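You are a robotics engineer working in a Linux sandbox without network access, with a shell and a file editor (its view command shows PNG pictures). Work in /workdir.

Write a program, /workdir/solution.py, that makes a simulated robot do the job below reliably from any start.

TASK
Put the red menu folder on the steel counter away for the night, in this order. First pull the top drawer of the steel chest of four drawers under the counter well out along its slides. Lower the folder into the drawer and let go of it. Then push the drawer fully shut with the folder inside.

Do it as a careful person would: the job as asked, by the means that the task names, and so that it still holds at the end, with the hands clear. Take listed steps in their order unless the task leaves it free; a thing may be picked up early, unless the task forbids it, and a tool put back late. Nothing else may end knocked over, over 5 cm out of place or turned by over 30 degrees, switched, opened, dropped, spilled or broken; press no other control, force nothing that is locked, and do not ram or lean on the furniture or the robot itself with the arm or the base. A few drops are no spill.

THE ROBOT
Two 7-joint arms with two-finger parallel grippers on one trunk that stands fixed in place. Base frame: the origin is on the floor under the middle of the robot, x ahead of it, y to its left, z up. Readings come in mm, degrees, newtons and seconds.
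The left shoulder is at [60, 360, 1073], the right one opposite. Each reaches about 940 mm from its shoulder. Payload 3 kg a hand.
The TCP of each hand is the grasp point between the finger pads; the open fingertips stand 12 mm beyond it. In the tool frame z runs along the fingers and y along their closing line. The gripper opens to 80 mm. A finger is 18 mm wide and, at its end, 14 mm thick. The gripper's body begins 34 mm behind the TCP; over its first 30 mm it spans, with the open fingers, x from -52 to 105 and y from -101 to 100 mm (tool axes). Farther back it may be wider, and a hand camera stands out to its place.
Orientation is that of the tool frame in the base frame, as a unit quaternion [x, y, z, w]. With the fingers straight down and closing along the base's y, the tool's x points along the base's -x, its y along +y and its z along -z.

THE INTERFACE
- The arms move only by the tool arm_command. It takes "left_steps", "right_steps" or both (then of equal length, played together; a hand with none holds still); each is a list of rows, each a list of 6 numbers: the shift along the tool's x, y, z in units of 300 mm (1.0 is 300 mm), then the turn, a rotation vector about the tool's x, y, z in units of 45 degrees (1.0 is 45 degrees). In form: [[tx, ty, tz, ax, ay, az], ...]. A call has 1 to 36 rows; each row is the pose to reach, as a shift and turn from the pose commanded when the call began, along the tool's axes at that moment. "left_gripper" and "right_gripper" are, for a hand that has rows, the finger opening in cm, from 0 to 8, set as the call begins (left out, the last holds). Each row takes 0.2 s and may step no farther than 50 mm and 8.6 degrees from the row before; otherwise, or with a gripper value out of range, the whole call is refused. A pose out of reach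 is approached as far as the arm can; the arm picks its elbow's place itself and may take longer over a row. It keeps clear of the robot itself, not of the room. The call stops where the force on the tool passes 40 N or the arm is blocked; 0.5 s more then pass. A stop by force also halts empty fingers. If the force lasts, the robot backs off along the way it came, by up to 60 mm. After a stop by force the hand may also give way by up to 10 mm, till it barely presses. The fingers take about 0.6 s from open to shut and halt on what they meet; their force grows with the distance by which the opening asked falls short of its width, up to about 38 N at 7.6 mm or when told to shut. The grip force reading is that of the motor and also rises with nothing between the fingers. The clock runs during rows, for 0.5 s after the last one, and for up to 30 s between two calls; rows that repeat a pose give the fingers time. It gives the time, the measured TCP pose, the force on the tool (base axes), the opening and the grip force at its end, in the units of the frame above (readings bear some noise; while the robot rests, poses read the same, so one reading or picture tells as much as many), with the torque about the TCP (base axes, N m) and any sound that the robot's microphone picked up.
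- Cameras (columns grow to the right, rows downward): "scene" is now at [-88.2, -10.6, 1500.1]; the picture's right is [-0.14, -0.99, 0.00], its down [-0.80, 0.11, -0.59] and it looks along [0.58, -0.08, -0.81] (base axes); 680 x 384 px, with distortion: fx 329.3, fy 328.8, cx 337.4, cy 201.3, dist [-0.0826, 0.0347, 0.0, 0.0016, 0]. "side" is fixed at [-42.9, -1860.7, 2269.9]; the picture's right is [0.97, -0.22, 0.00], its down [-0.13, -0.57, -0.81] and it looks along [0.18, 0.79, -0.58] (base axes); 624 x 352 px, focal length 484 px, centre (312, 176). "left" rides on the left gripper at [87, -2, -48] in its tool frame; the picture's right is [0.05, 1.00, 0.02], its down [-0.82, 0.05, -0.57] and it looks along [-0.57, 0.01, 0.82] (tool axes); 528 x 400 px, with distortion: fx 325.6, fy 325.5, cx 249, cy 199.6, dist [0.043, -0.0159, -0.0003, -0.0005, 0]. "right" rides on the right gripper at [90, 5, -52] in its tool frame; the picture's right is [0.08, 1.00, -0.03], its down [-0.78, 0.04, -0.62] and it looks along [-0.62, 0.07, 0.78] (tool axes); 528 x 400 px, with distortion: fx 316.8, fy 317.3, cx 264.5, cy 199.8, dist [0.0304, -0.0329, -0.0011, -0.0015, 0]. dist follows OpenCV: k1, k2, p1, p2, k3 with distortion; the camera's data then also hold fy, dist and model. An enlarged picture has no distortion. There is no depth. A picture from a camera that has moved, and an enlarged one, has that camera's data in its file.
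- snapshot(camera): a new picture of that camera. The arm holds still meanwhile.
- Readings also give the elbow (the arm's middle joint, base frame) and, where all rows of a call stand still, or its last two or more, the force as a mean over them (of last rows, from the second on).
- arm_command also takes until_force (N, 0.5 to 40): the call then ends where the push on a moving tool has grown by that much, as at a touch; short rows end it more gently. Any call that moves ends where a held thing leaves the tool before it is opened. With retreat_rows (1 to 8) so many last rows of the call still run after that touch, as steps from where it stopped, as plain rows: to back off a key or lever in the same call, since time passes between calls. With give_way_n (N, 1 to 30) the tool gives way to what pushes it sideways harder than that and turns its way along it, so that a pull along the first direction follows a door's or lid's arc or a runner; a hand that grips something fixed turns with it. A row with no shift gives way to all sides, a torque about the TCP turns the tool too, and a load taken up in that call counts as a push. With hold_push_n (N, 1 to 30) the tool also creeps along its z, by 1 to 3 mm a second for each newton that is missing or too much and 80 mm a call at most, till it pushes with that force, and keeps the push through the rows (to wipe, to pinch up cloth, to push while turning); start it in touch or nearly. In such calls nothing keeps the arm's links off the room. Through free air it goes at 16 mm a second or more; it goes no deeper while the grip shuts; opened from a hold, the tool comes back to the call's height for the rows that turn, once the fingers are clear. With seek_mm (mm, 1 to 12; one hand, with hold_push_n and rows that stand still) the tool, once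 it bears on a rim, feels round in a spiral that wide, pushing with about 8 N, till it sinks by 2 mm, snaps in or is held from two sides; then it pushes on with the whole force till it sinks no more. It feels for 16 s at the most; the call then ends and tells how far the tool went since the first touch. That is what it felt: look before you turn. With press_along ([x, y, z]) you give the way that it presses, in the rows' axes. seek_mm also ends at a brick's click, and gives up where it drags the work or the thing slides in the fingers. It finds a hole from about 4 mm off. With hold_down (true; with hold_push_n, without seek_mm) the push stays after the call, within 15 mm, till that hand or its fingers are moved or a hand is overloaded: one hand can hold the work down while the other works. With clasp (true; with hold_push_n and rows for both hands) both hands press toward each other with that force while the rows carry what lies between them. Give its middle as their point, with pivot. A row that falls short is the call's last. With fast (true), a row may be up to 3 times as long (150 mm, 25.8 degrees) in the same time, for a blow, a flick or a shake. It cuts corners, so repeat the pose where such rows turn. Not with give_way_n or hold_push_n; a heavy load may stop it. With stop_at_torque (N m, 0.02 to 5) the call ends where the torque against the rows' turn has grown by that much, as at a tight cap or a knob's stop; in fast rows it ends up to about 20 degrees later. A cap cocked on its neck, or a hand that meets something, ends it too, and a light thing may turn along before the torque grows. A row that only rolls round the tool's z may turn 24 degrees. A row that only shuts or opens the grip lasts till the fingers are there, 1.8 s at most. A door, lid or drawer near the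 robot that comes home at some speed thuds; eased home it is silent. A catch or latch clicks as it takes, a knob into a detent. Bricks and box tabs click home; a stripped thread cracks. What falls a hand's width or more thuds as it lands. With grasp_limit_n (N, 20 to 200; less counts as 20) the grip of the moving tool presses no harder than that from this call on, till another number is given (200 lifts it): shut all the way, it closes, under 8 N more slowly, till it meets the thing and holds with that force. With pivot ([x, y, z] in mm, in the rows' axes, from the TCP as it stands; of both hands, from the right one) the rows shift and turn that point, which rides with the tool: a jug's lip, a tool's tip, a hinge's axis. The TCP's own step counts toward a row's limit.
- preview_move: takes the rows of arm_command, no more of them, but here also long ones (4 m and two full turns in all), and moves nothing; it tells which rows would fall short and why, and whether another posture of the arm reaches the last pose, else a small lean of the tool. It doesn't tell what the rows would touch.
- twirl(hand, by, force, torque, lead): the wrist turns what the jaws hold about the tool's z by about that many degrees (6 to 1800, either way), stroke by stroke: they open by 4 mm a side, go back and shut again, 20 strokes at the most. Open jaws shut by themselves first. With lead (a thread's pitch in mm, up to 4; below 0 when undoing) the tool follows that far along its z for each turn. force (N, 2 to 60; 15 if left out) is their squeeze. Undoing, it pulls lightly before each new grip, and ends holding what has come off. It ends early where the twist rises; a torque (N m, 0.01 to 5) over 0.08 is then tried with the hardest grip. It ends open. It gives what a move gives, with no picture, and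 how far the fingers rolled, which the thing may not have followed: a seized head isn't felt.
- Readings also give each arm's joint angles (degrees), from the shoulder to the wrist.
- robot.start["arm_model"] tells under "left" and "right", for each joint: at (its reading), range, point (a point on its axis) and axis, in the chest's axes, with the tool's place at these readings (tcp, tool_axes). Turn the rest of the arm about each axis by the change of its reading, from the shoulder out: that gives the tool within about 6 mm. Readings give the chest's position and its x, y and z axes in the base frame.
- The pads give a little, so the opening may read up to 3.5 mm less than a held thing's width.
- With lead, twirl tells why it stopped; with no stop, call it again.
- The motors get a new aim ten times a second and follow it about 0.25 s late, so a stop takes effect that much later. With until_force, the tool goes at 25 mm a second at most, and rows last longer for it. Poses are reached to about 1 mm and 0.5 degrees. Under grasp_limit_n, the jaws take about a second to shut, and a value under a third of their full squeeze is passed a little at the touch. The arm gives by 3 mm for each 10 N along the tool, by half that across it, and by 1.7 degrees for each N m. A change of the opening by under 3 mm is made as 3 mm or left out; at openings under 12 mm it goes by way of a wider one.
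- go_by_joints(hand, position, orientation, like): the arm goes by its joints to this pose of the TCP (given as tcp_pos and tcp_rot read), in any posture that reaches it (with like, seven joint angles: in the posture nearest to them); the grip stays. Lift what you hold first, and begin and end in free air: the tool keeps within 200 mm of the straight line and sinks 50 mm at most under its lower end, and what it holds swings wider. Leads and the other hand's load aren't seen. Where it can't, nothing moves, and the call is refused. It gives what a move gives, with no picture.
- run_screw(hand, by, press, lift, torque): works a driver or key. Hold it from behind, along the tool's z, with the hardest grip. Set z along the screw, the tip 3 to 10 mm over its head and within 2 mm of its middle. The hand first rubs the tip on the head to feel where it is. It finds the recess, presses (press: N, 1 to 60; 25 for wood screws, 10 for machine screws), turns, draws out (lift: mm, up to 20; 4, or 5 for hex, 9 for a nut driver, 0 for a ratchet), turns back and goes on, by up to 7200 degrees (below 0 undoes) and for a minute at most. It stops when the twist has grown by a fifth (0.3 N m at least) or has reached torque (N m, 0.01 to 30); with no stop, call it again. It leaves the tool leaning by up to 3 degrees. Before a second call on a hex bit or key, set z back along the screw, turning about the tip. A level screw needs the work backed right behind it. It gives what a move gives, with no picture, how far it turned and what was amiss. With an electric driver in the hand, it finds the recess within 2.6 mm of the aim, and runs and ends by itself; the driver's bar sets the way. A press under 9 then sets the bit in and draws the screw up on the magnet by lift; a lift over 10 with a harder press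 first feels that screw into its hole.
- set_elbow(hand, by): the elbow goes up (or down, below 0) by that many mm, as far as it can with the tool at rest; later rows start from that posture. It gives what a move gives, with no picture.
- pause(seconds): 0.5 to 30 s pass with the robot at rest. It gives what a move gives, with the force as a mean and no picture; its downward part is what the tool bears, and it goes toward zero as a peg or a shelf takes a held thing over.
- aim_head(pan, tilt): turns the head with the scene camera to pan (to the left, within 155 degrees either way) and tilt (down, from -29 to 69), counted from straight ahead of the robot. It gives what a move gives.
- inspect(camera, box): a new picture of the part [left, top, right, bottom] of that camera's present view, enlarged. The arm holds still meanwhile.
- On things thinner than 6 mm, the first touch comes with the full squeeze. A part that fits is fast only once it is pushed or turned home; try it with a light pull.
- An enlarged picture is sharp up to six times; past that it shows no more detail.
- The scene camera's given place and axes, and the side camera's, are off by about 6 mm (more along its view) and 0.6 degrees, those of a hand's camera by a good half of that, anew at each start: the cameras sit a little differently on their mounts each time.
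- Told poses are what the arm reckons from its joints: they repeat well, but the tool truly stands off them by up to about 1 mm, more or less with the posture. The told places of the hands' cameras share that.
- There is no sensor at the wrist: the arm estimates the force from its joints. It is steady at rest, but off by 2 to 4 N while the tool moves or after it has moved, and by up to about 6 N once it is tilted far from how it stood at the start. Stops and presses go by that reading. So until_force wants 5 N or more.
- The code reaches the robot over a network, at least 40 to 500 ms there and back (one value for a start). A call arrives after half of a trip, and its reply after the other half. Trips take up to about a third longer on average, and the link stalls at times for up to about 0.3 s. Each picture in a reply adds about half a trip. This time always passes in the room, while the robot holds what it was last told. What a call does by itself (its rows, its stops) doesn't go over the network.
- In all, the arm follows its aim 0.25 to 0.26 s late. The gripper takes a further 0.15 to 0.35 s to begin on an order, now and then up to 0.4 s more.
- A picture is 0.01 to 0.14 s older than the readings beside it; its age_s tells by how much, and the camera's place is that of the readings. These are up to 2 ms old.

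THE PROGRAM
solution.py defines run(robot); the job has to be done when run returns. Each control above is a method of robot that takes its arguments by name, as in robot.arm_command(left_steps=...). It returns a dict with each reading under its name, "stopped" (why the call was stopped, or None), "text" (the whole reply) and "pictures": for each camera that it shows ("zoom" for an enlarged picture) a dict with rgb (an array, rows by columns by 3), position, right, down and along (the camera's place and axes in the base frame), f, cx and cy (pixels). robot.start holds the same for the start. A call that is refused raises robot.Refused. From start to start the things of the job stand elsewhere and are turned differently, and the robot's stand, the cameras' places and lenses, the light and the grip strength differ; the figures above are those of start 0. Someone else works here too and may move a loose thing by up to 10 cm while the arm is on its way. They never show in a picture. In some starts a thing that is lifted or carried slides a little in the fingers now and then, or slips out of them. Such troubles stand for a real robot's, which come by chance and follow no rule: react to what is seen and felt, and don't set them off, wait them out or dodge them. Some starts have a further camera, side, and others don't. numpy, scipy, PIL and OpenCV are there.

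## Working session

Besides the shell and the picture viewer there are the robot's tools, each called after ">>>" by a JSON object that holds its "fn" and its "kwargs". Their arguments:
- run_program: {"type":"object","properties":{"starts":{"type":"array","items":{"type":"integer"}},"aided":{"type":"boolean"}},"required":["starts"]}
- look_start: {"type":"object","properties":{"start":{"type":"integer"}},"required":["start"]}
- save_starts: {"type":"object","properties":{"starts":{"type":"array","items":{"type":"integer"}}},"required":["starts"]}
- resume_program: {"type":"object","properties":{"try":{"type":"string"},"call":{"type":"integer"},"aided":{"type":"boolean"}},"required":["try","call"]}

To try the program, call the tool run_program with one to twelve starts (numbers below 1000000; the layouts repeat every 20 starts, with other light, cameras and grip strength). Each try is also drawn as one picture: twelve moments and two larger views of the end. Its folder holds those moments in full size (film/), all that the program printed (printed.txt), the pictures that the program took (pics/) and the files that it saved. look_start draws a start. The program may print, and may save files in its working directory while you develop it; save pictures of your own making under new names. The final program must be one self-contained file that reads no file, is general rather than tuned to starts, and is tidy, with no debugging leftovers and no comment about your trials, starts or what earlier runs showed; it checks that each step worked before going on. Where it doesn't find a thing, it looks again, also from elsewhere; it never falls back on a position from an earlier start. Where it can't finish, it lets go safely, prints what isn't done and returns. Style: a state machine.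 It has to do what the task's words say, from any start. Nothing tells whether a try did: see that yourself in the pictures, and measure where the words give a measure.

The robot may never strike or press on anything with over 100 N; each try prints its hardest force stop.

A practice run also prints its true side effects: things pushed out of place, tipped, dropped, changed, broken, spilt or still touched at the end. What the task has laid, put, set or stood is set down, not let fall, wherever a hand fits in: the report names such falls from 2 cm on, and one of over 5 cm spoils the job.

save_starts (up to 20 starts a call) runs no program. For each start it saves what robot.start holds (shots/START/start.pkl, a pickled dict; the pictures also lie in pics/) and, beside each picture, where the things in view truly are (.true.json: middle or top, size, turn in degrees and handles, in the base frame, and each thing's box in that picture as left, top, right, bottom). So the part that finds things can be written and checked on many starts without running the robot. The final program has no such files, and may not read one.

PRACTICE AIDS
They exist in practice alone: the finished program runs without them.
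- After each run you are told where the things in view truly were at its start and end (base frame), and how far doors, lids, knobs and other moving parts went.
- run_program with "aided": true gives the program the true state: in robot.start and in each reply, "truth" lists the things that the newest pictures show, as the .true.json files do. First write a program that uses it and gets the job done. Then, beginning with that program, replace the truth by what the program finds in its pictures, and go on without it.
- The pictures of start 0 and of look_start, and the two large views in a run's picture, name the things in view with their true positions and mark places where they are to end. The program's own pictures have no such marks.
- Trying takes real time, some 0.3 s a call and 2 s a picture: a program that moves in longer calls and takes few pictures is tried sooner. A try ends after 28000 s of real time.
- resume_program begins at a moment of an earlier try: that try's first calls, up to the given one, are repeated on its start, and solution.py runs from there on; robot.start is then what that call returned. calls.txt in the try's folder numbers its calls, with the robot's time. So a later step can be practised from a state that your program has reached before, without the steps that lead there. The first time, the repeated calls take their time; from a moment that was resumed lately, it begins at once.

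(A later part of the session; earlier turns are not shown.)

```bash
cd /workdir/dev && ls -la && cat build.sh && wc -l p_*.py && cat p_job.py
```

```text
total 236
drwxr-xr-x 2 agent agent  4096 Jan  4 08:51 .
drwxr-xr-x 8 agent agent  4096 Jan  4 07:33 ..
-rw-r--r-- 1 agent agent   524 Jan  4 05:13 a1.py
-rw-r--r-- 1 agent agent   765 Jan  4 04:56 a2.py
-rw-r--r-- 1 agent agent   403 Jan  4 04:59 a3.py
-rw-r--r-- 1 agent agent   539 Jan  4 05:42 a4.py
-rw-r--r-- 1 agent agent   806 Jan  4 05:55 a5.py
-rw-r--r-- 1 agent agent   717 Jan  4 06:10 a6.py
-rw-r--r-- 1 agent agent  1150 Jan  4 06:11 a7.py
-rw-r--r-- 1 agent agent  2455 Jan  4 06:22 a8.py
-rw-r--r-- 1 agent agent  1468 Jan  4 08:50 a9.py
-rw-r--r-- 1 agent agent  2586 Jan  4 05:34 base.py
-rwxr-xr-x 1 agent agent   237 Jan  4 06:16 build.sh
-rw-r--r-- 1 agent agent  2732 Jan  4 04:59 common.py
-rw-r--r-- 1 agent agent  1165 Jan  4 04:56 e1.py
-rw-r--r-- 1 agent agent  1739 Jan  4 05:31 e2.py
-rw-r--r-- 1 agent agent  1136 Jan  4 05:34 e3.py
-rw-r--r-- 1 agent agent  1572 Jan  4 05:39 e4.py
-rw-r--r-- 1 agent agent  2313 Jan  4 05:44 e5.py
-rw-r--r-- 1 agent agent  1449 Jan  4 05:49 e6.py
-rw-r--r-- 1 agent agent 41950 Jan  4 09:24 final.py
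-rw-r--r-- 1 agent agent  1601 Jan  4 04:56 kin.py
-rw-r--r-- 1 agent agent   400 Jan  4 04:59 mont.py
-rw-r--r-- 1 agent agent  5033 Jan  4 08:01 p_arm.py
-rw-r--r-- 1 agent agent  5058 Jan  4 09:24 p_debug.py
-rw-r--r-- 1 agent agent 19338 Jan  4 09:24 p_job.py
-rw-r--r-- 1 agent agent 16394 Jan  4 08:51 p_job_stand.py
-rw-r--r-- 1 agent agent 17579 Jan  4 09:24 p_vision.py
-rw-r--r-- 1 agent agent  9240 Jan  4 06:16 p_vision_old.py
-rw-r--r-- 1 agent agent   446 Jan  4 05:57 t1.py
-rw-r--r-- 1 agent agent   396 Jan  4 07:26 x1.sh
-rwxr-xr-x 1 agent agent   445 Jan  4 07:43 x2.sh
-rwxr-xr-x 1 agent agent   782 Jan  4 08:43 x3.sh
#!/bin/bash
cd /workdir/dev
cat p_vision.py p_arm.py p_job.py > final.py
if [ "$1" = final ]; then cp final.py ../solution.py; else cat final.py p_debug.py > ../solution.py; fi
python -m py_compile ../solution.py && wc -l ../solution.py
  108 p_arm.py
   83 p_debug.py
  403 p_job.py
  323 p_job_stand.py
  364 p_vision.py
  192 p_vision_old.py
 1473 total


# --------------------------------------------------------------------------- the job

class Job:
    """The state machine. Each state does one step, checks it and gives the next state."""

    def __init__(self, robot):
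        self.robot = robot
        self.arm = Arm(robot, "right")
        self.frame = None           # of the counter
        self.opening = None         # of the drawer
        self.folder = None
        self.strokes = 0
        self.thickness = None       # of the folder, as the fingers found it
        self.grip_depth = None
        self.route = []             # of the hand since it took the folder
        self.stowed = False
        self.shut = False

    def picture(self, camera):
        return Picture(self.robot.snapshot(camera=camera)["pictures"][camera])

    # Finding the chest.

    def park(self):
        self.arm.swing(self.arm.rest_pose(), AT_REST)

    def clear_view(self):
        for arm in (Arm(self.robot, "left"), self.arm):
            position, axes = arm.rest_pose()
            arm.move(arm.shifted(max(position[2] - arm.position[2], 0.0) * UP), (position, axes), slack=30.0)
        return self.look_around

    def look_around(self):
        for pan, tilt in ((0, 50), (-25, 50), (25, 50), (0, 40), (0, 62)):
            self.robot.aim_head(pan=pan, tilt=tilt)
            picture = self.picture("scene")
            frame = find_chest(picture)
            if frame:
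                self.frame = square_up([picture], frame, 5.0)
                return self.measure_chest
        raise Trouble("the chest of drawers is not in sight")

    def look_down_on_handle(self):
        """Gives the hand camera's picture and the top handle's middle as it shows there."""
        frame = self.frame
        self.arm.move(frame.pose(-80, -120, CLEAR_Z, 55, "right"), opening=80, slack=30.0)
        picture = self.picture("right")
        handle = spot_handle(picture, frame, frame.at(-55, 0, HANDLE_Z), frame.n, 100.0)
        if handle is None:
            raise Trouble("the top handle does not show from above")
        return picture, handle

    def measure_chest(self):
        """Sight the handles from above and from the front with the hand's camera."""
        frame = self.frame
        self.arm.swing(frame.pose(-150, -120, CLEAR_Z + 70, 55, "right"), FINGERS_FORWARD)
        above, from_above = self.look_down_on_handle()
        n, u, _ = frame.local(from_above)
        self.arm.move(frame.pose(n - 125, u - 45, 60, 35, "right", -15),
                      frame.pose(n - 115, u - 45, -105, 24, "right", -15), slack=40.0)
        front = self.picture("right")
        frame = square_up([above, front], frame, 2.5)
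        from_front = spot_handle(front, frame, from_above, UP, 30.0)
        if from_front is None or abs((from_front - from_above) @ frame.u) > 25:
            raise Trouble("the top handle does not show from the front")
        handle = intersect((above.position, from_above), (front.position, from_front))
        # The next drawer is shut, so its handle tells where the counter's edge is.
        n, u, z = frame.local(handle)
        second = spot_handle(front, frame, frame.at(0, u, z - HANDLE_PITCH), frame.n, 45.0)
        if second is None:
            raise Trouble("the second handle does not show")
        edge = max(frame.local(second)[0], n)
        self.frame, self.opening = Frame(frame.at(edge, u, z - HANDLE_Z), frame.yaw), edge - n
        return self.open_drawer

    # Moving the drawer.

    def handle_pose(self, opening, back=0.0):
        """The hand on the handle; it is pitched more where it is near the robot."""
        pitch = np.interp(opening, [20.0, HANDOVER_OPENING], [8.0, 32.0])
        axes = self.frame.tool(pitch, "right")
        return self.frame.at(-opening, 0, HANDLE_Z) - (3.0 + back) * axes[:, 2], axes

    def handle_path(self, opening):
        return [self.handle_pose(stage) for stage in np.linspace(self.opening, opening, 6)[1:]]

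    def over_handle(self):
        return self.frame.pose(-self.opening - 90, 0, -30, 40, "right")

    def take_handle(self):
        """Grip the bar, feeling a little farther and nearer if it is not between the pads."""
        arm, expected = self.arm, self.opening
        arm.move(self.handle_pose(expected, back=80.0), self.handle_pose(expected, back=35.0), opening=46)
        for offset in (0.0, -12.0, 12.0):
            self.opening = expected + offset
            arm.move(self.handle_pose(self.opening), step=10.0, until_force=15.0)
            if abs(arm.grip(0, give_way_n=3.0) - HANDLE_BAR) < 3:
                return
            arm.grip(46)
        raise Trouble("the fingers missed the handle")

    def leave_handle(self):
        self.arm.grip(46)
        self.arm.move(self.handle_pose(self.opening, back=50.0), self.over_handle(), step=20.0, slack=30.0)

    def panel_pose(self, opening, z=RIM_Z - 16.0):
        return self.frame.pose(PANEL_N - opening, 0, z, 90, "right")

    def shift_by_panel(self, opening):
        """Take the drawer's front panel from above, move the drawer and let go."""
        self.arm.move(self.panel_pose(self.opening, 40.0), self.panel_pose(self.opening, RIM_Z + 25.0), opening=64)
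        self.arm.move(self.panel_pose(self.opening), step=8.0, until_force=12.0)
        if abs(self.arm.grip(0) - PANEL_THICKNESS) > 5:
            raise Trouble("the fingers missed the drawer's front panel")
        self.arm.follow(self.panel_pose(opening), step=15.0, slack=60.0)
        self.opening = PANEL_N - self.frame.local(self.arm.position)[0]
        self.arm.grip(64)
        self.arm.move(self.panel_pose(self.opening, 0.0), self.panel_pose(HANDOVER_OPENING + 30, CLEAR_Z), slack=30.0)

    def widest_opening(self):
        """As far out as the drawer can come and stay clear of the robot."""
        nearest = min(self.frame.at(n, side * u, 0)[0] for side in (-1, 1)
                      for n, u in ((-6.0, 86.0), (PANEL_N - PANEL_THICKNESS / 2, PANEL_HALF_WIDTH)))
        return min(FULL_OPENING, (nearest - PLATFORM_X - 18.0) / self.frame.n[0])

    def seen_opening(self, picture):
        """The drawer's opening as that picture from the head shows it."""
        for expected, span in ((self.opening, 60.0), (230.0, 260.0)):
            handle = spot_handle(picture, self.frame, self.frame.at(-expected, 0, HANDLE_Z), self.frame.n, span)
            if handle is not None:
                return -self.frame.local(handle)[0]
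        raise Trouble("the top handle does not show from the head")

    def open_drawer(self):
        if self.opening < HANDOVER_OPENING - 25:
            self.take_handle()
            # The hand has given way to the bar, which tells its height exactly.
            rise = self.arm.position[2] - self.handle_pose(self.opening)[0][2]
            self.frame = Frame(self.frame.origin + rise * UP, self.frame.yaw)
            self.arm.move(self.handle_pose(self.opening + 15), step=3.0)
            self.opening += 15
            self.arm.move(*self.handle_path(HANDOVER_OPENING), step=15.0, turn=3.0)
            self.opening = HANDOVER_OPENING
            self.leave_handle()
        widest = self.widest_opening()
        self.shift_by_panel(widest)
        self.park()
        if self.opening < widest - 20:
            raise Trouble("the drawer is not well out")
        return self.take_stock

    # Fetching the folder.

    def find_folder(self):
        """Find the folder on the counter from right above."""
        n, u = (self.folder.n, self.folder.u) if self.folder else (150.0, -130.0)
        if self.arm.axes[:, 0] @ self.frame.n < 0.3:
            self.arm.swing(self.frame.pose(-100, -200, 300, 75, "far"), DOWN_CAMERA_FAR)
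        for shift_n, shift_u in ((0, 0), (-90, 0), (60, -90), (60, 40)):
            self.arm.move(self.frame.pose(np.clip(n + shift_n - 125, -120, 100), np.clip(u + shift_u, -300, -100),
                                            270, 50, "far"), opening=80, slack=40.0)
            self.folder = folder_on_counter(self.picture("right"), self.frame)
            if self.folder:
                n, u = self.folder.front()
                in_place = -n > OVERHANG - 8 and abs(self.folder.yaw) < 22 and -210 < u < -60
                return self.take_folder if in_place else self.slide_folder
        raise Trouble("the folder is not in sight on the counter")

    def plan_stroke(self):
        """Poses of the hand that slide the folder with both fingertips."""
        folder = self.folder
        room = folder.breadth / 2 - 62.0
        for inset in (100.0, 85.0, 70.0, 55.0, 40.0, 28.0):
            inset = max(inset, 25.0 - folder.front()[0])
            places = plan_slide(folder, folder.front(inset)[0] - 22.0)
            across = np.clip(-150.0 - np.mean([place.front(inset)[1] for place in places]), -room, room)
            for tilt in range(15, 37, 3):
                height = FOLDER_THICKNESS + 13.0 * cos(tilt) + 9.0 * sin(tilt)
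                poses = [self.frame.pose(*place.front(inset, across), height, 90 - tilt, "far",
                                         place.yaw - folder.yaw / 2) for place in places]
                if all(within_reach(*pose) for pose in poses):
                    return poses
        raise Trouble("the folder lies out of reach")

    def slide_folder(self):
        """Draw the folder part way over the counter's edge, as it is too wide to grip where it lies."""
        self.strokes += 1
        if self.strokes > 8:
            raise Trouble("the folder does not slide into place")
        (start, axes), *stroke = self.plan_stroke()
        self.arm.move((start + 75.0 * UP, axes))
        if not still_there(self.picture("right"), self.frame, self.folder):
            self.arm.move(self.arm.shifted(100.0 * UP), slack=60.0)
            return self.find_folder
        self.arm.move((start + 10.0 * UP, axes))
        if self.arm.touch((start - 10.0 * UP, axes)) and stroke:
            lower = self.arm.position - start
            press = dict(hold_push_n=10.0, press_along=(-UP @ self.arm.axes).tolist())
            if self.arm.follow(*[self.arm.ahead(0.0)] * 3, **press):
                self.arm.follow(*[(position + lower[2] * UP, axes) for position, axes in stroke],
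                                step=6.0, slack=25.0, **press)
            n, u, _ = self.frame.local(self.arm.position) - self.frame.local(start)
            self.folder = replace(self.folder, n=self.folder.n + n, u=self.folder.u + u)
        self.arm.move(self.arm.shifted(100.0 * UP), slack=60.0)
        return self.find_folder

    def take_folder(self):
        """Take the overhanging edge by its faces."""
        folder, frame, arm = self.folder, self.frame, self.arm
        n, u = folder.front(-50.0)

        def level_pose(inset):
            return frame.pose(*folder.front(inset), FOLDER_THICKNESS / 2, 0, "right", folder.yaw)

        arm.move(frame.pose(-100, u, 270, 70, "far"), slack=40.0)
        arm.swing(frame.pose(n, u, 180, 35, "right", folder.yaw), FINGERS_FORWARD)
        if not still_there(self.picture("right"), frame, folder):
            return self.find_folder
        arm.move(frame.pose(n, u, 60, 3, "right", folder.yaw), level_pose(-30.0), opening=60)
        arm.follow(level_pose(DEEP_GRIP), step=8.0, until_force=10.0)
        if abs(arm.grip(0) - FOLDER_THICKNESS) > 4:
            raise Trouble("the fingers missed the folder")
        self.thickness = arm.width
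        if self.look_at_grip() < DEEP_GRIP / 2:
            raise Trouble("the fingers have too little of the folder")
        self.route = [arm.ahead(0.0)]
        return self.lower_folder

    # Laying it in the drawer.

    def look_at_grip(self):
        self.grip_depth = grip_depth(self.picture("right"), self.arm.position, self.arm.axes, self.thickness)
        if self.grip_depth is None or not -10 < self.grip_depth < PALM + 6:
            raise Trouble("the folder's edge does not show between the fingers")
        return self.grip_depth

    def held_pose(self, n, u, z, pitch, yaw=0.0):
        """The pose in which the lower far edge of the held folder has its middle at (n, u, z)."""
        edge, axes = self.frame.pose(n, u, z, pitch, "right", yaw)
        return edge - (self.folder.depth - self.grip_depth) * axes[:, 2] - self.thickness / 2 * axes[:, 1], axes

    def stowing_place(self):
        """(n, u) of the folder's far edge in the drawer; it leaves the hand room behind the front panel."""
        near_n = np.clip(INSIDE_N[0] - self.opening + 185.0, -160.0, -138.0)
        return near_n + self.folder.depth, TOOLS_U - self.folder.breadth / 2

    def holds_folder(self):
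        return bool(self.route) and abs(self.arm.width - self.thickness) < 3

    def carry(self, *goals):
        self.route += goals
        self.arm.move(*goals, step=30.0)
        if not self.holds_folder():
            raise Trouble("the folder has slipped out")

    def set_down(self, *goals):
        self.route += goals
        self.arm.follow(*goals, step=5.0, until_force=10.0)
        if not self.holds_folder():
            raise Trouble("the folder has slipped out")
        if np.linalg.norm(self.arm.position - goals[-1][0]) > 15:
            raise Trouble("something is in the folder's way")

    def lower_folder(self):
        """Bring the folder off the counter, keeping it low, until its far edge is on the drawer's floor."""
        folder = self.folder
        far_n, far_u = folder.point(folder.depth / 2)
        edge_u = far_u - (far_n - 35.0) * np.tan(np.radians(folder.yaw))
        _, u = self.stowing_place()
        self.carry(self.arm.shifted(12.0 * UP),
                   self.held_pose((far_n + 35) / 2, (far_u + edge_u) / 2, 12, 14, folder.yaw),
                   self.held_pose(35, edge_u, 12, 30, folder.yaw),
                   self.held_pose(LANDING_N, u, 10, 40),
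                   self.held_pose(LANDING_N, u, FLOOR_Z + 15, LANDING_PITCH))
        self.set_down(self.held_pose(LANDING_N, u, FLOOR_Z, LANDING_PITCH))
        return self.shorten_grip

    def shorten_grip(self):
        """Slide the loosened fingers back to the folder's very edge, so that it can leave them later."""
        arm = self.arm
        arm.grip(self.thickness + 7.0)
        for _ in range(3):
            excess = self.look_at_grip() - EDGE_GRIP
            if abs(excess) < 3:
                break
            arm.move(arm.ahead(-excess), step=4.0)
        arm.grip(0)
        if abs(excess) >= 3 or not self.holds_folder():
            raise Trouble("the fingers did not get the folder's edge")
        return self.lay_folder

    def lay_folder(self):
        """Move the far edge in under the counter while the near edge comes down."""
        n, u = self.stowing_place()
        pitch = np.interp(self.folder.depth, [200.0, 280.0], [33.0, 27.0])
        # The far edge stays off the floor on its way in, or it would take the drawer along.
        self.carry(self.held_pose(LANDING_N, u, FLOOR_Z + 15, LANDING_PITCH),
                   self.held_pose(n - 30, u, FLOOR_Z + 18, pitch + 4))
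        self.set_down(self.held_pose(n, u, FLOOR_Z + 10, pitch), self.held_pose(n, u, FLOOR_Z, pitch))
        return self.release_folder

    def release_folder(self):
        """Let the near edge down on the lower finger and draw that away."""
        frame, arm, depth = self.frame, self.arm, self.folder.depth
        stow_n, stow_u = self.stowing_place()
        self.route = []
        arm.grip(80)
        arc = []
        for height, pitch in ((70, 34), (46, 37), (33, 41), (26, 47), (23, 52), (22, 60)):
            edge, axes = frame.pose(stow_n - np.sqrt(depth ** 2 - height ** 2), stow_u, FLOOR_Z + height, pitch, "right")
            arc.append((edge - 40.0 * axes[:, 1], axes))
        arm.move(*arc, step=6.0, turn=3.0)
        arm.move(arm.shifted(-30.0 * frame.n), step=3.0)
        arm.move((arm.position + 250.0 * UP, frame.tool(70, "right")))
        self.park()
        return self.take_stock

    def take_stock(self):
        """See from the head how the drawer stands and where the folder is."""
        picture = self.picture("scene")
        seen = self.seen_opening(picture)
        if abs(seen - self.opening) > 15:
            self.opening = seen
        self.stowed = self.stowed or lies_in_drawer(picture, self.frame, seen)
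        if self.stowed:
            return self.close_drawer
        self.folder = folder_on_counter(picture, self.frame)
        return self.open_drawer if self.opening < self.widest_opening() - 20 else self.find_folder

    def close_drawer(self):
        arm = self.arm
        if self.opening > HANDOVER_OPENING + 25:
            arm.swing(self.panel_pose(self.opening - 60, CLEAR_Z), DOWN_CAMERA_RIGHT)
            self.shift_by_panel(HANDOVER_OPENING)
        arm.swing(self.frame.pose(-self.opening - 60, 0, CLEAR_Z, 40, "right"), FINGERS_FORWARD)
        self.take_handle()
        arm.move(*self.handle_path(20.0), step=15.0, turn=3.0)
        arm.touch(self.handle_pose(-25.0), step=2.0, force=25.0)
        arm.command([arm.ahead(0.0)] * 6, hold_push_n=28.0, press_along=(self.frame.n @ arm.axes).tolist())
        self.opening = 0.0
        self.leave_handle()
        return self.check_drawer

    def check_drawer(self):
        _, handle = self.look_down_on_handle()
        if self.frame.local(handle)[0] < -SHUT_TOLERANCE:
            raise Trouble("the drawer has not stayed shut")
        self.shut = True
        self.arm.move(self.frame.pose(-150, -120, CLEAR_Z + 70, 55, "right"), slack=30.0)
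        self.park()
        return None

    # After a setback.

    def put_back(self):
        """Return the held folder to the counter by the way it came."""
        first, *later = self.route
        way = [first, *between(first, later, 10.0, 2.0)]
        here = np.argmin([np.linalg.norm(position - self.arm.position) for position, _ in way])
        self.arm.move(*way[here::-1])

    def withdraw(self):
        """Let go safely, draw the hand clear and park it."""
        arm, frame = self.arm, self.frame
        if self.holds_folder():
            self.put_back()
        self.route = []
        if frame is None:
            return
        if frame.local(arm.position)[2] < CLEAR_Z and arm.width > 5:
            arm.grip(min(arm.width + 30.0, 80.0))
            arm.follow(arm.ahead(-55.0), step=10.0, slack=60.0)
        n, u, z = frame.local(arm.position)
        if z < 300:
            z = max(z, 200.0)
            arm.move((frame.at(n, u, z), arm.axes), (frame.at(np.clip(n, -200, -100), u, z), arm.axes), slack=100.0)
        self.park()

    def recover(self):
        self.withdraw()
        return self.look_around if self.opening is None else self.take_stock

    def give_up(self):
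        self.withdraw()
        return None


def run(robot):
    job = Job(robot)
    state, setbacks = job.clear_view, 0
    while state and setbacks <= MAX_SETBACKS + 2:
        try:
            state = state()
        except (Trouble, robot.Refused) as trouble:
            print(f"Setback in {state.__name__}: {trouble}")
            setbacks += 1
            state = job.recover if setbacks <= MAX_SETBACKS else job.give_up
    if not job.stowed:
        print("Not done: the folder does not lie in the drawer.")
    if not job.shut:
        print("Not done: the drawer is not shut with the folder inside.")
```

```bash
cd /workdir/dev && cat p_vision.py
```

```text
"""Put the menu folder away in the top drawer under the bar counter.

The right hand does the work while the left one stays out of the way. Lengths are in mm
and angles in degrees. Places are given in the counter's frame: n into the counter from
its front edge, u to the left from the middle of the chest, z up from the counter top.
"""
from dataclasses import dataclass, replace

import cv2
import numpy as np
from scipy.optimize import least_squares
from scipy.spatial.transform import Rotation

UP = np.array([0.0, 0.0, 1.0])

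# The furniture. A shut drawer's handle lies plumb under the counter's edge.
COUNTER_HEIGHT = 860.0      # roughly; the real one is measured
COUNTER_THICKNESS = 40.0
HANDLE_Z = -132.6           # the top drawer's handle
HANDLE_PITCH = 178.0        # from one handle down to the next
HANDLE_BAR = 12.0
PANEL_N = 46.0              # middle of the drawer's front panel, behind its handle
PANEL_THICKNESS = 23.0
PANEL_HALF_WIDTH = 305.0
RIM_Z = -52.0
FLOOR_Z = -202.0
INSIDE_N = (58.0, 609.0)    # the drawer's inside, behind its handle
INSIDE_HALF_WIDTH = 280.0
TOOLS_U = 60.0              # the bar tools lie in the drawer to the left of this line
POLISHER_U = 5.0            # the glass polisher stands to the left of this line
GLASSES_U = -275.0          # the glasses stand to the right of this line
FOLDER_SIZE = (286.0, 203.0)    # roughly; the real one is measured
FOLDER_THICKNESS = 21.0

# The robot.
PLATFORM_X = 172.0          # front edge of the plate that bears the arms
RIGHT_SHOULDER = np.array([60.0, -360.0, 1073.0])
PARK = {"left": np.array([360.0, 480.0, 1220.0]), "right": np.array([400.0, -420.0, 1220.0])}
PALM = 34.0                 # behind the TCP
# Joint angles that pick the arm's posture: at rest, with the fingers down and the camera
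# outward or forward, and with the fingers toward the chest.
AT_REST = [2, -38, -8, 134, -5, 85, -4]
DOWN_CAMERA_RIGHT = [30, -5, 15, 140, -10, 40, -40]
DOWN_CAMERA_FAR = [10, -10, 12, 130, -15, 40, -145]
FINGERS_FORWARD = [28, 0, 10, 138, -115, 42, 46]

# The way the job is done.
CLEAR_Z = 130.0             # the arm changes its posture this high, in front of the counter
HANDOVER_OPENING = 200.0    # up to here the drawer is moved by its handle, beyond by its front panel
FULL_OPENING = 400.0
OVERHANG = 64.0             # of the folder over the counter's edge, to take it by its faces
DEEP_GRIP = 30.0            # the TCP lies this far inside the folder's edge for carrying
EDGE_GRIP = 2.0             # and this far for laying it down
LANDING_N = -32.0           # its far edge goes down here, clear of the counter
LANDING_PITCH = 50.0        # so steep that it stays put while the fingers slide along it
SHUT_TOLERANCE = 12.0       # how well the shut drawer's place is known
MAX_SETBACKS = 6


class Trouble(Exception):
    """A step did not work out."""


# -------------------------------------------------------------------------- geometry

def sin(angle):
    return np.sin(np.radians(angle))


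def cos(angle):
    return np.cos(np.radians(angle))


def unit(vector):
    return vector / np.linalg.norm(vector)


def turn_z(angle):
    return Rotation.from_euler("z", angle, degrees=True).as_matrix()


class Frame:
    """A level frame: its origin in the base frame and the heading of its n axis."""

    def __init__(self, origin, yaw):
        self.origin, self.yaw = np.array(origin, float), float(yaw)
        self.axes = turn_z(yaw)
        self.n, self.u = self.axes[:, 0], self.axes[:, 1]

    def at(self, n, u, z):
        return self.origin + self.axes @ np.array([n, u, z], float)

    def local(self, points):
        return (np.asarray(points) - self.origin) @ self.axes

    def tool(self, pitch, camera, yaw=0.0):
        """Tool axes: fingers into the counter, pitched down, the camera on the given side."""
        z = np.array([cos(pitch), 0.0, -sin(pitch)])
        far = np.array([sin(pitch), 0.0, cos(pitch)])
        x = np.array({"left": [0.0, 1.0, 0.0], "right": [0.0, -1.0, 0.0], "far": far, "near": -far}[camera])
        return self.axes @ turn_z(yaw) @ np.column_stack([x, np.cross(z, x), z])

    def pose(self, n, u, z, pitch, camera, yaw=0.0):
        return self.at(n, u, z), self.tool(pitch, camera, yaw)


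@dataclass(frozen=True)
class Folder:
    """The folder lying flat. Its depth is the side that runs most nearly along n."""
    n: float
    u: float
    yaw: float
    depth: float
    breadth: float

    def point(self, along, across=0.0):
        """(n, u) of a point given from the folder's middle, along its depth and to its left."""
        return np.array([self.n, self.u]) + turn_z(self.yaw)[:2, :2] @ [along, across]

    def front(self, inset=0.0, across=0.0):
        return self.point(inset - self.depth / 2, across)

    def half_span(self):
        """How far it reaches to either side along u."""
        return (self.breadth * cos(self.yaw) + self.depth * abs(sin(self.yaw))) / 2


# ---------------------------------------------------------------------------- vision

class Picture:
    """A picture with its camera's geometry."""

    def __init__(self, data):
        self.rgb = np.asarray(data["rgb"], np.float32)
        self.position = np.array(data["position"], float)
        self.axes = np.array([data["right"], data["down"], data["along"]], float)
        self.focal = np.array([data["f"], data.get("fy", data["f"])], float)
        self.centre = np.array([data["cx"], data["cy"]], float)
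        self.dist = np.array(data.get("dist", np.zeros(5)), float)

    def project(self, points):
        """Pixels of base-frame points; far outside the picture for points out of view."""
        seen = (np.asarray(points) - self.position) @ self.axes.T
        depth = np.maximum(seen[..., 2], 1e-3)
        x, y = seen[..., 0] / depth, seen[..., 1] / depth
        r2 = x * x + y * y
        k1, k2, p1, p2, k3 = self.dist
        gain = 1 + r2 * (k1 + r2 * (k2 + r2 * k3))
        pixels = np.stack([x * gain + 2 * p1 * x * y + p2 * (r2 + 2 * x * x),
                           y * gain + 2 * p2 * x * y + p1 * (r2 + 2 * y * y)], -1) * self.focal + self.centre
        pixels[r2 > 2.5] = -1000.0
        return pixels

    def on_level(self, pixels, height):
        """Where the rays through these pixels meet the level plane at that height."""
        matrix = np.array([[self.focal[0], 0, self.centre[0]], [0, self.focal[1], self.centre[1]], [0, 0, 1]])
        flat = cv2.undistortPoints(np.asarray(pixels, float).reshape(-1, 1, 2), matrix, self.dist)[:, 0]
        rays = np.column_stack([flat, np.ones(len(flat))]) @ self.axes
        return self.position + rays * ((height - self.position[2]) / np.minimum(rays[:, 2:], -1e-3))

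    def sample(self, image, points, outside=0.0):
        """Values of an image of this view at a 2-D array of base-frame points."""
        return cv2.remap(image, self.project(points).astype(np.float32), None, cv2.INTER_LINEAR,
                         borderMode=cv2.BORDER_CONSTANT, borderValue=outside)

    def shade(self):
        grey = self.rgb.mean(axis=2)
        return np.log(cv2.GaussianBlur(grey, (0, 0), 0.7) + 0.4 * np.median(grey) + 1.0)

    def contrast(self):
        shade = self.shade()
        return np.tanh(np.hypot(cv2.Sobel(shade, cv2.CV_32F, 1, 0), cv2.Sobel(shade, cv2.CV_32F, 0, 1)))

    def red_mask(self):
        """What is as red as the folder. Orange does not count."""
        r, g, b = cv2.GaussianBlur(self.rgb, (0, 0), 0.7).transpose(2, 0, 1)
        redness = (r - g - 1.5 * np.maximum(g - b, 0.0)) / (r + g + 20.0)
        strong = redness[redness > 0.2]
        least = 0.6 * np.percentile(strong, 60) if len(strong) >= 100 else np.inf
        return cv2.morphologyEx((redness > least).astype(np.uint8), cv2.MORPH_OPEN, np.ones((3, 3), np.uint8))

    def red_outlines(self):
        """Outlines of the red patches, largest first."""
        outlines = cv2.findContours(self.red_mask(), cv2.RETR_EXTERNAL, cv2.CHAIN_APPROX_NONE)[0]
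        return [outline[:, 0] for outline in sorted(outlines, key=cv2.contourArea, reverse=True)
                if cv2.contourArea(outline) > 100]


def plane(origin, down, across, rows, columns):
    """A grid of points on a plane."""
    return origin + rows[:, None, None] * down + columns[None, :, None] * across


def handle_score(contrast, step, width):
    """How much each place of a rectified contrast image looks like the middle of a handle:
    a busy bar along the rows, with plain steel over and under it and beyond both ends."""
    def mean(length, height, down=0.0, across=0.0):
        size = (2 * int(length / step / 2) + 1, 2 * int(height / step / 2) + 1)
        shift = np.float32([[1, 0, -across / step], [0, 1, -down / step]])
        return cv2.warpAffine(cv2.blur(contrast, size), shift, contrast.shape[::-1], borderMode=cv2.BORDER_REPLICATE)

    bar = np.minimum(mean(80, width, across=-40), mean(80, width, across=40))
    ends = np.maximum(mean(40, width, across=-112), mean(40, width, across=112))
    sides = mean(120, 8, down=-width / 2 - 9) + mean(120, 8, down=width / 2 + 9)
    return (bar + mean(166, width)) / 2 - 0.7 * ends - 0.3 * sides


def find_chest(picture, step=3.0):
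    """Roughly find the chest by its column of handles. Gives its frame or None."""
    contrast = picture.contrast()
    span = np.arange(-480.0, 481.0, step)
    middle = np.array([680.0, 0.0, COUNTER_HEIGHT])
    levels = [picture.sample(contrast, plane(middle + UP * (HANDLE_Z - k * HANDLE_PITCH),
                                             np.array([1.0, 0, 0]), np.array([0, 1.0, 0]), span, span))
              for k in range(4)]
    pivot, reach = (len(span) - 1) / 2, int(150 / step)
    best_score, best = 0.5, None
    for yaw in np.arange(-72.0, 73.0, 3.0):
        warp = cv2.getRotationMatrix2D((pivot, pivot), -yaw, 1.0)
        top, *lower = [handle_score(cv2.warpAffine(level, warp, level.shape), step, 18.0) for level in levels]
        # The top handle may stand out from the others.
        ajar = cv2.dilate(top, np.ones((reach + 3, 1), np.uint8), anchor=(0, reach))
        parts = np.sort([ajar] + [cv2.dilate(score, np.ones((3, 1), np.uint8)) for score in lower], axis=0)
        total = parts[1] + parts[2] + 0.5 * parts[0]
        row, column = np.unravel_index(np.argmax(total), total.shape)
        if total[row, column] > best_score:
            best_score = total[row, column]
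            best = Frame(Frame(middle, yaw).at(span[row], span[column], 0), yaw)
    return best


def square_up(pictures, frame, span):
    """The frame, turned by up to span degrees so that the furniture's long edges run along u."""
    shades = [picture.shade() for picture in pictures]
    yaws = frame.yaw + np.linspace(-span, span, 33)
    sharpness = np.zeros(len(yaws))
    for i, yaw in enumerate(yaws):
        trial = Frame(frame.origin, yaw)
        for picture, shade in zip(pictures, shades):
            centre = trial.at(0, 0, -80)
            grid = plane(centre, unit(np.cross(trial.u, centre - picture.position)), trial.u,
                         np.arange(-170.0, 170.0, 1.0), np.arange(-280.0, 281.0, 4.0))
            slope = np.nan_to_num(np.diff(picture.sample(shade, grid, np.nan), axis=0))
            sharpness[i] += np.sum(slope.mean(axis=1) ** 2)
    weights = np.maximum(sharpness - 0.9 * sharpness.max(), 0.0) + 1e-12
    return Frame(frame.origin, np.average(yaws, weights=weights))


def spot_handle(picture, frame, expected, direction, span):
    """Look for a handle within span of its expected middle, along that direction and somewhat
    to either side. Gives the middle, or None."""
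    slant = np.linalg.norm(np.cross(direction, unit(expected - picture.position)))
    rows, columns = np.arange(-span - 40.0, span + 41.0), np.arange(-190.0, 191.0)
    contrast = picture.sample(picture.contrast(), plane(expected, direction, frame.u, rows, columns))
    score = cv2.GaussianBlur(handle_score(contrast, 1.0, 14.0 / slant), (0, 0), 1.5)[40:-40, 135:-135]
    row, column = np.unravel_index(np.argmax(score), score.shape)
    if score[row, column] < 0.1:
        return None
    return expected + rows[40 + row] * direction + columns[135 + column] * frame.u


def intersect(*sights):
    """The point nearest to some lines of sight, each given by two points."""
    across = [np.eye(3) - np.outer(unit(point - eye), unit(point - eye)) for eye, point in sights]
    return np.linalg.solve(sum(across), sum(matrix @ eye for matrix, (eye, _) in zip(across, sights)))


class RedPatch:
    """A red patch in a picture, taken for the folder lying flat at the given level."""

    def __init__(self, picture, outline, frame, level):
        self.top = level + FOLDER_THICKNESS
        height, width = picture.rgb.shape[:2]
        self.points = frame.local(picture.on_level(outline, frame.origin[2] + self.top))[:, :2]
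        self.true_edge = np.all((outline > 1) & (outline < [width - 2, height - 2]), axis=1)
        self.eye = frame.local(picture.position)
        self.shrink = (self.eye[2] - self.top) / (self.eye[2] - level)
        self.area = cv2.contourArea(self.points.astype(np.float32))

    def sight_at(self, z):
        """(n, u) where the lines of sight to the outline pass that height."""
        return (self.eye[:2] + (self.points - self.eye[:2]) * (self.eye[2] - z) / (self.eye[2] - self.top)).T

    def keep_to_drawer(self, opening, margin=18.0):
        """Leave out the reflections on the side walls, and mark where the front panel or the counter
        cuts the view. Gives False if the patch shows in front of those two."""
        rim_n, rim_u = self.sight_at(RIM_Z)
        view = np.minimum(rim_n + opening - INSIDE_N[0], -self.sight_at(-COUNTER_THICKNESS)[0])
        on_floor = np.abs(self.points[:, 1]) < INSIDE_HALF_WIDTH - margin
        self.true_edge &= (view > margin) & (np.abs(rim_u) < INSIDE_HALF_WIDTH - margin)
        self.points, self.true_edge = self.points[on_floor], self.true_edge[on_floor]
        return np.mean(view < -1.5 * margin) < 0.1

    def outside(self, folder):
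        """How far each point of the outline lies outside that folder's silhouette."""
        axes = turn_z(folder.yaw)[:2, :2]
        points, eye = (self.points - folder.point(0.0)) @ axes, (self.eye[:2] - folder.point(0.0)) @ axes
        half = np.array([folder.depth, folder.breadth]) / 2
        low = np.minimum(-half, eye + (-half - eye) * self.shrink)
        high = np.maximum(half, eye + (half - eye) * self.shrink)
        return np.maximum(low - points, points - high).max(axis=1)

    def fit(self):
        """The folder that explains the patch, or None."""
        if not 0.4 < self.area / np.prod(FOLDER_SIZE) < 1.6 or self.true_edge.sum() < 50:
            return None
        centre, _, angle = cv2.minAreaRect(self.points.astype(np.float32))
        fits = []
        for size in (np.array(FOLDER_SIZE), np.array(FOLDER_SIZE[::-1])):
            def misfit(values):
                return np.r_[self.outside(Folder(*values))[self.true_edge], np.repeat((values[3:] - size) / 8, 10)]
            fit = least_squares(misfit, [*centre, (angle + 45) % 90 - 45, *size], loss="soft_l1")
            fits.append(least_squares(misfit, fit.x, loss="cauchy", f_scale=2.0))
        folder = Folder(*min(fits, key=lambda fit: fit.cost).x)
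        outside = self.outside(folder)
        size_error = np.abs(np.sort([folder.depth, folder.breadth])[::-1] / FOLDER_SIZE - 1).max()
        sound = np.mean(np.abs(outside[self.true_edge]) < 6) > 0.6 and np.mean(outside > 12) < 0.1
        return folder if sound and size_error < 0.12 else None


def folder_on_counter(picture, frame):
    """The folder lying flat on the counter, or None."""
    for outline in picture.red_outlines()[:3]:
        folder = RedPatch(picture, outline, frame, 0.0).fit()
        if folder and -10 < folder.n < 450 and abs(folder.u) < 600:
            return folder
    return None


def lies_in_drawer(picture, frame, opening):
    """Whether the folder lies flat on the floor of the open drawer."""
    for outline in picture.red_outlines()[:3]:
        patch = RedPatch(picture, outline, frame, FLOOR_Z)
        folder = patch.keep_to_drawer(opening) and patch.fit()
        if folder and abs(folder.u) + folder.half_span() < INSIDE_HALF_WIDTH + 25:
            return True
    return False


def still_there(picture, frame, folder):
    """Whether what shows of the folder on the counter fits the place where it was seen before."""
    outlines = picture.red_outlines()
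    if not outlines:
        return False
    patch = RedPatch(picture, outlines[0], frame, 0.0)
    outside = patch.outside(folder)
    return np.mean(outside > 10) < 0.05 and np.mean(np.abs(outside[patch.true_edge]) < 6) > 0.5


def grip_depth(picture, position, axes, thickness):
    """How far inside the folder's edge the TCP lies, or None. The hand's camera sees that edge
    as a band, whose width tells its distance."""
    mask = picture.red_mask().astype(np.float32)
    slopes = np.linspace(-0.7, 0.7, 561)
    points = []
    for angle in range(44, 65, 2):
        ray = cos(angle) * axes[:, 2] - sin(angle) * axes[:, 0]
        red = picture.sample(mask, picture.position + ray + slopes[None, :, None] * axes[:, 1])[0] > 0.5
        ends = np.flatnonzero(np.diff(np.r_[False, red, False]))
        width = np.max(ends[1::2] - ends[::2], initial=0) * (slopes[1] - slopes[0])
        if width < 0.1:
            return None
        points.append((picture.position + ray * thickness / width - position) @ axes)
    return -np.median(np.array(points)[:, 2])
```

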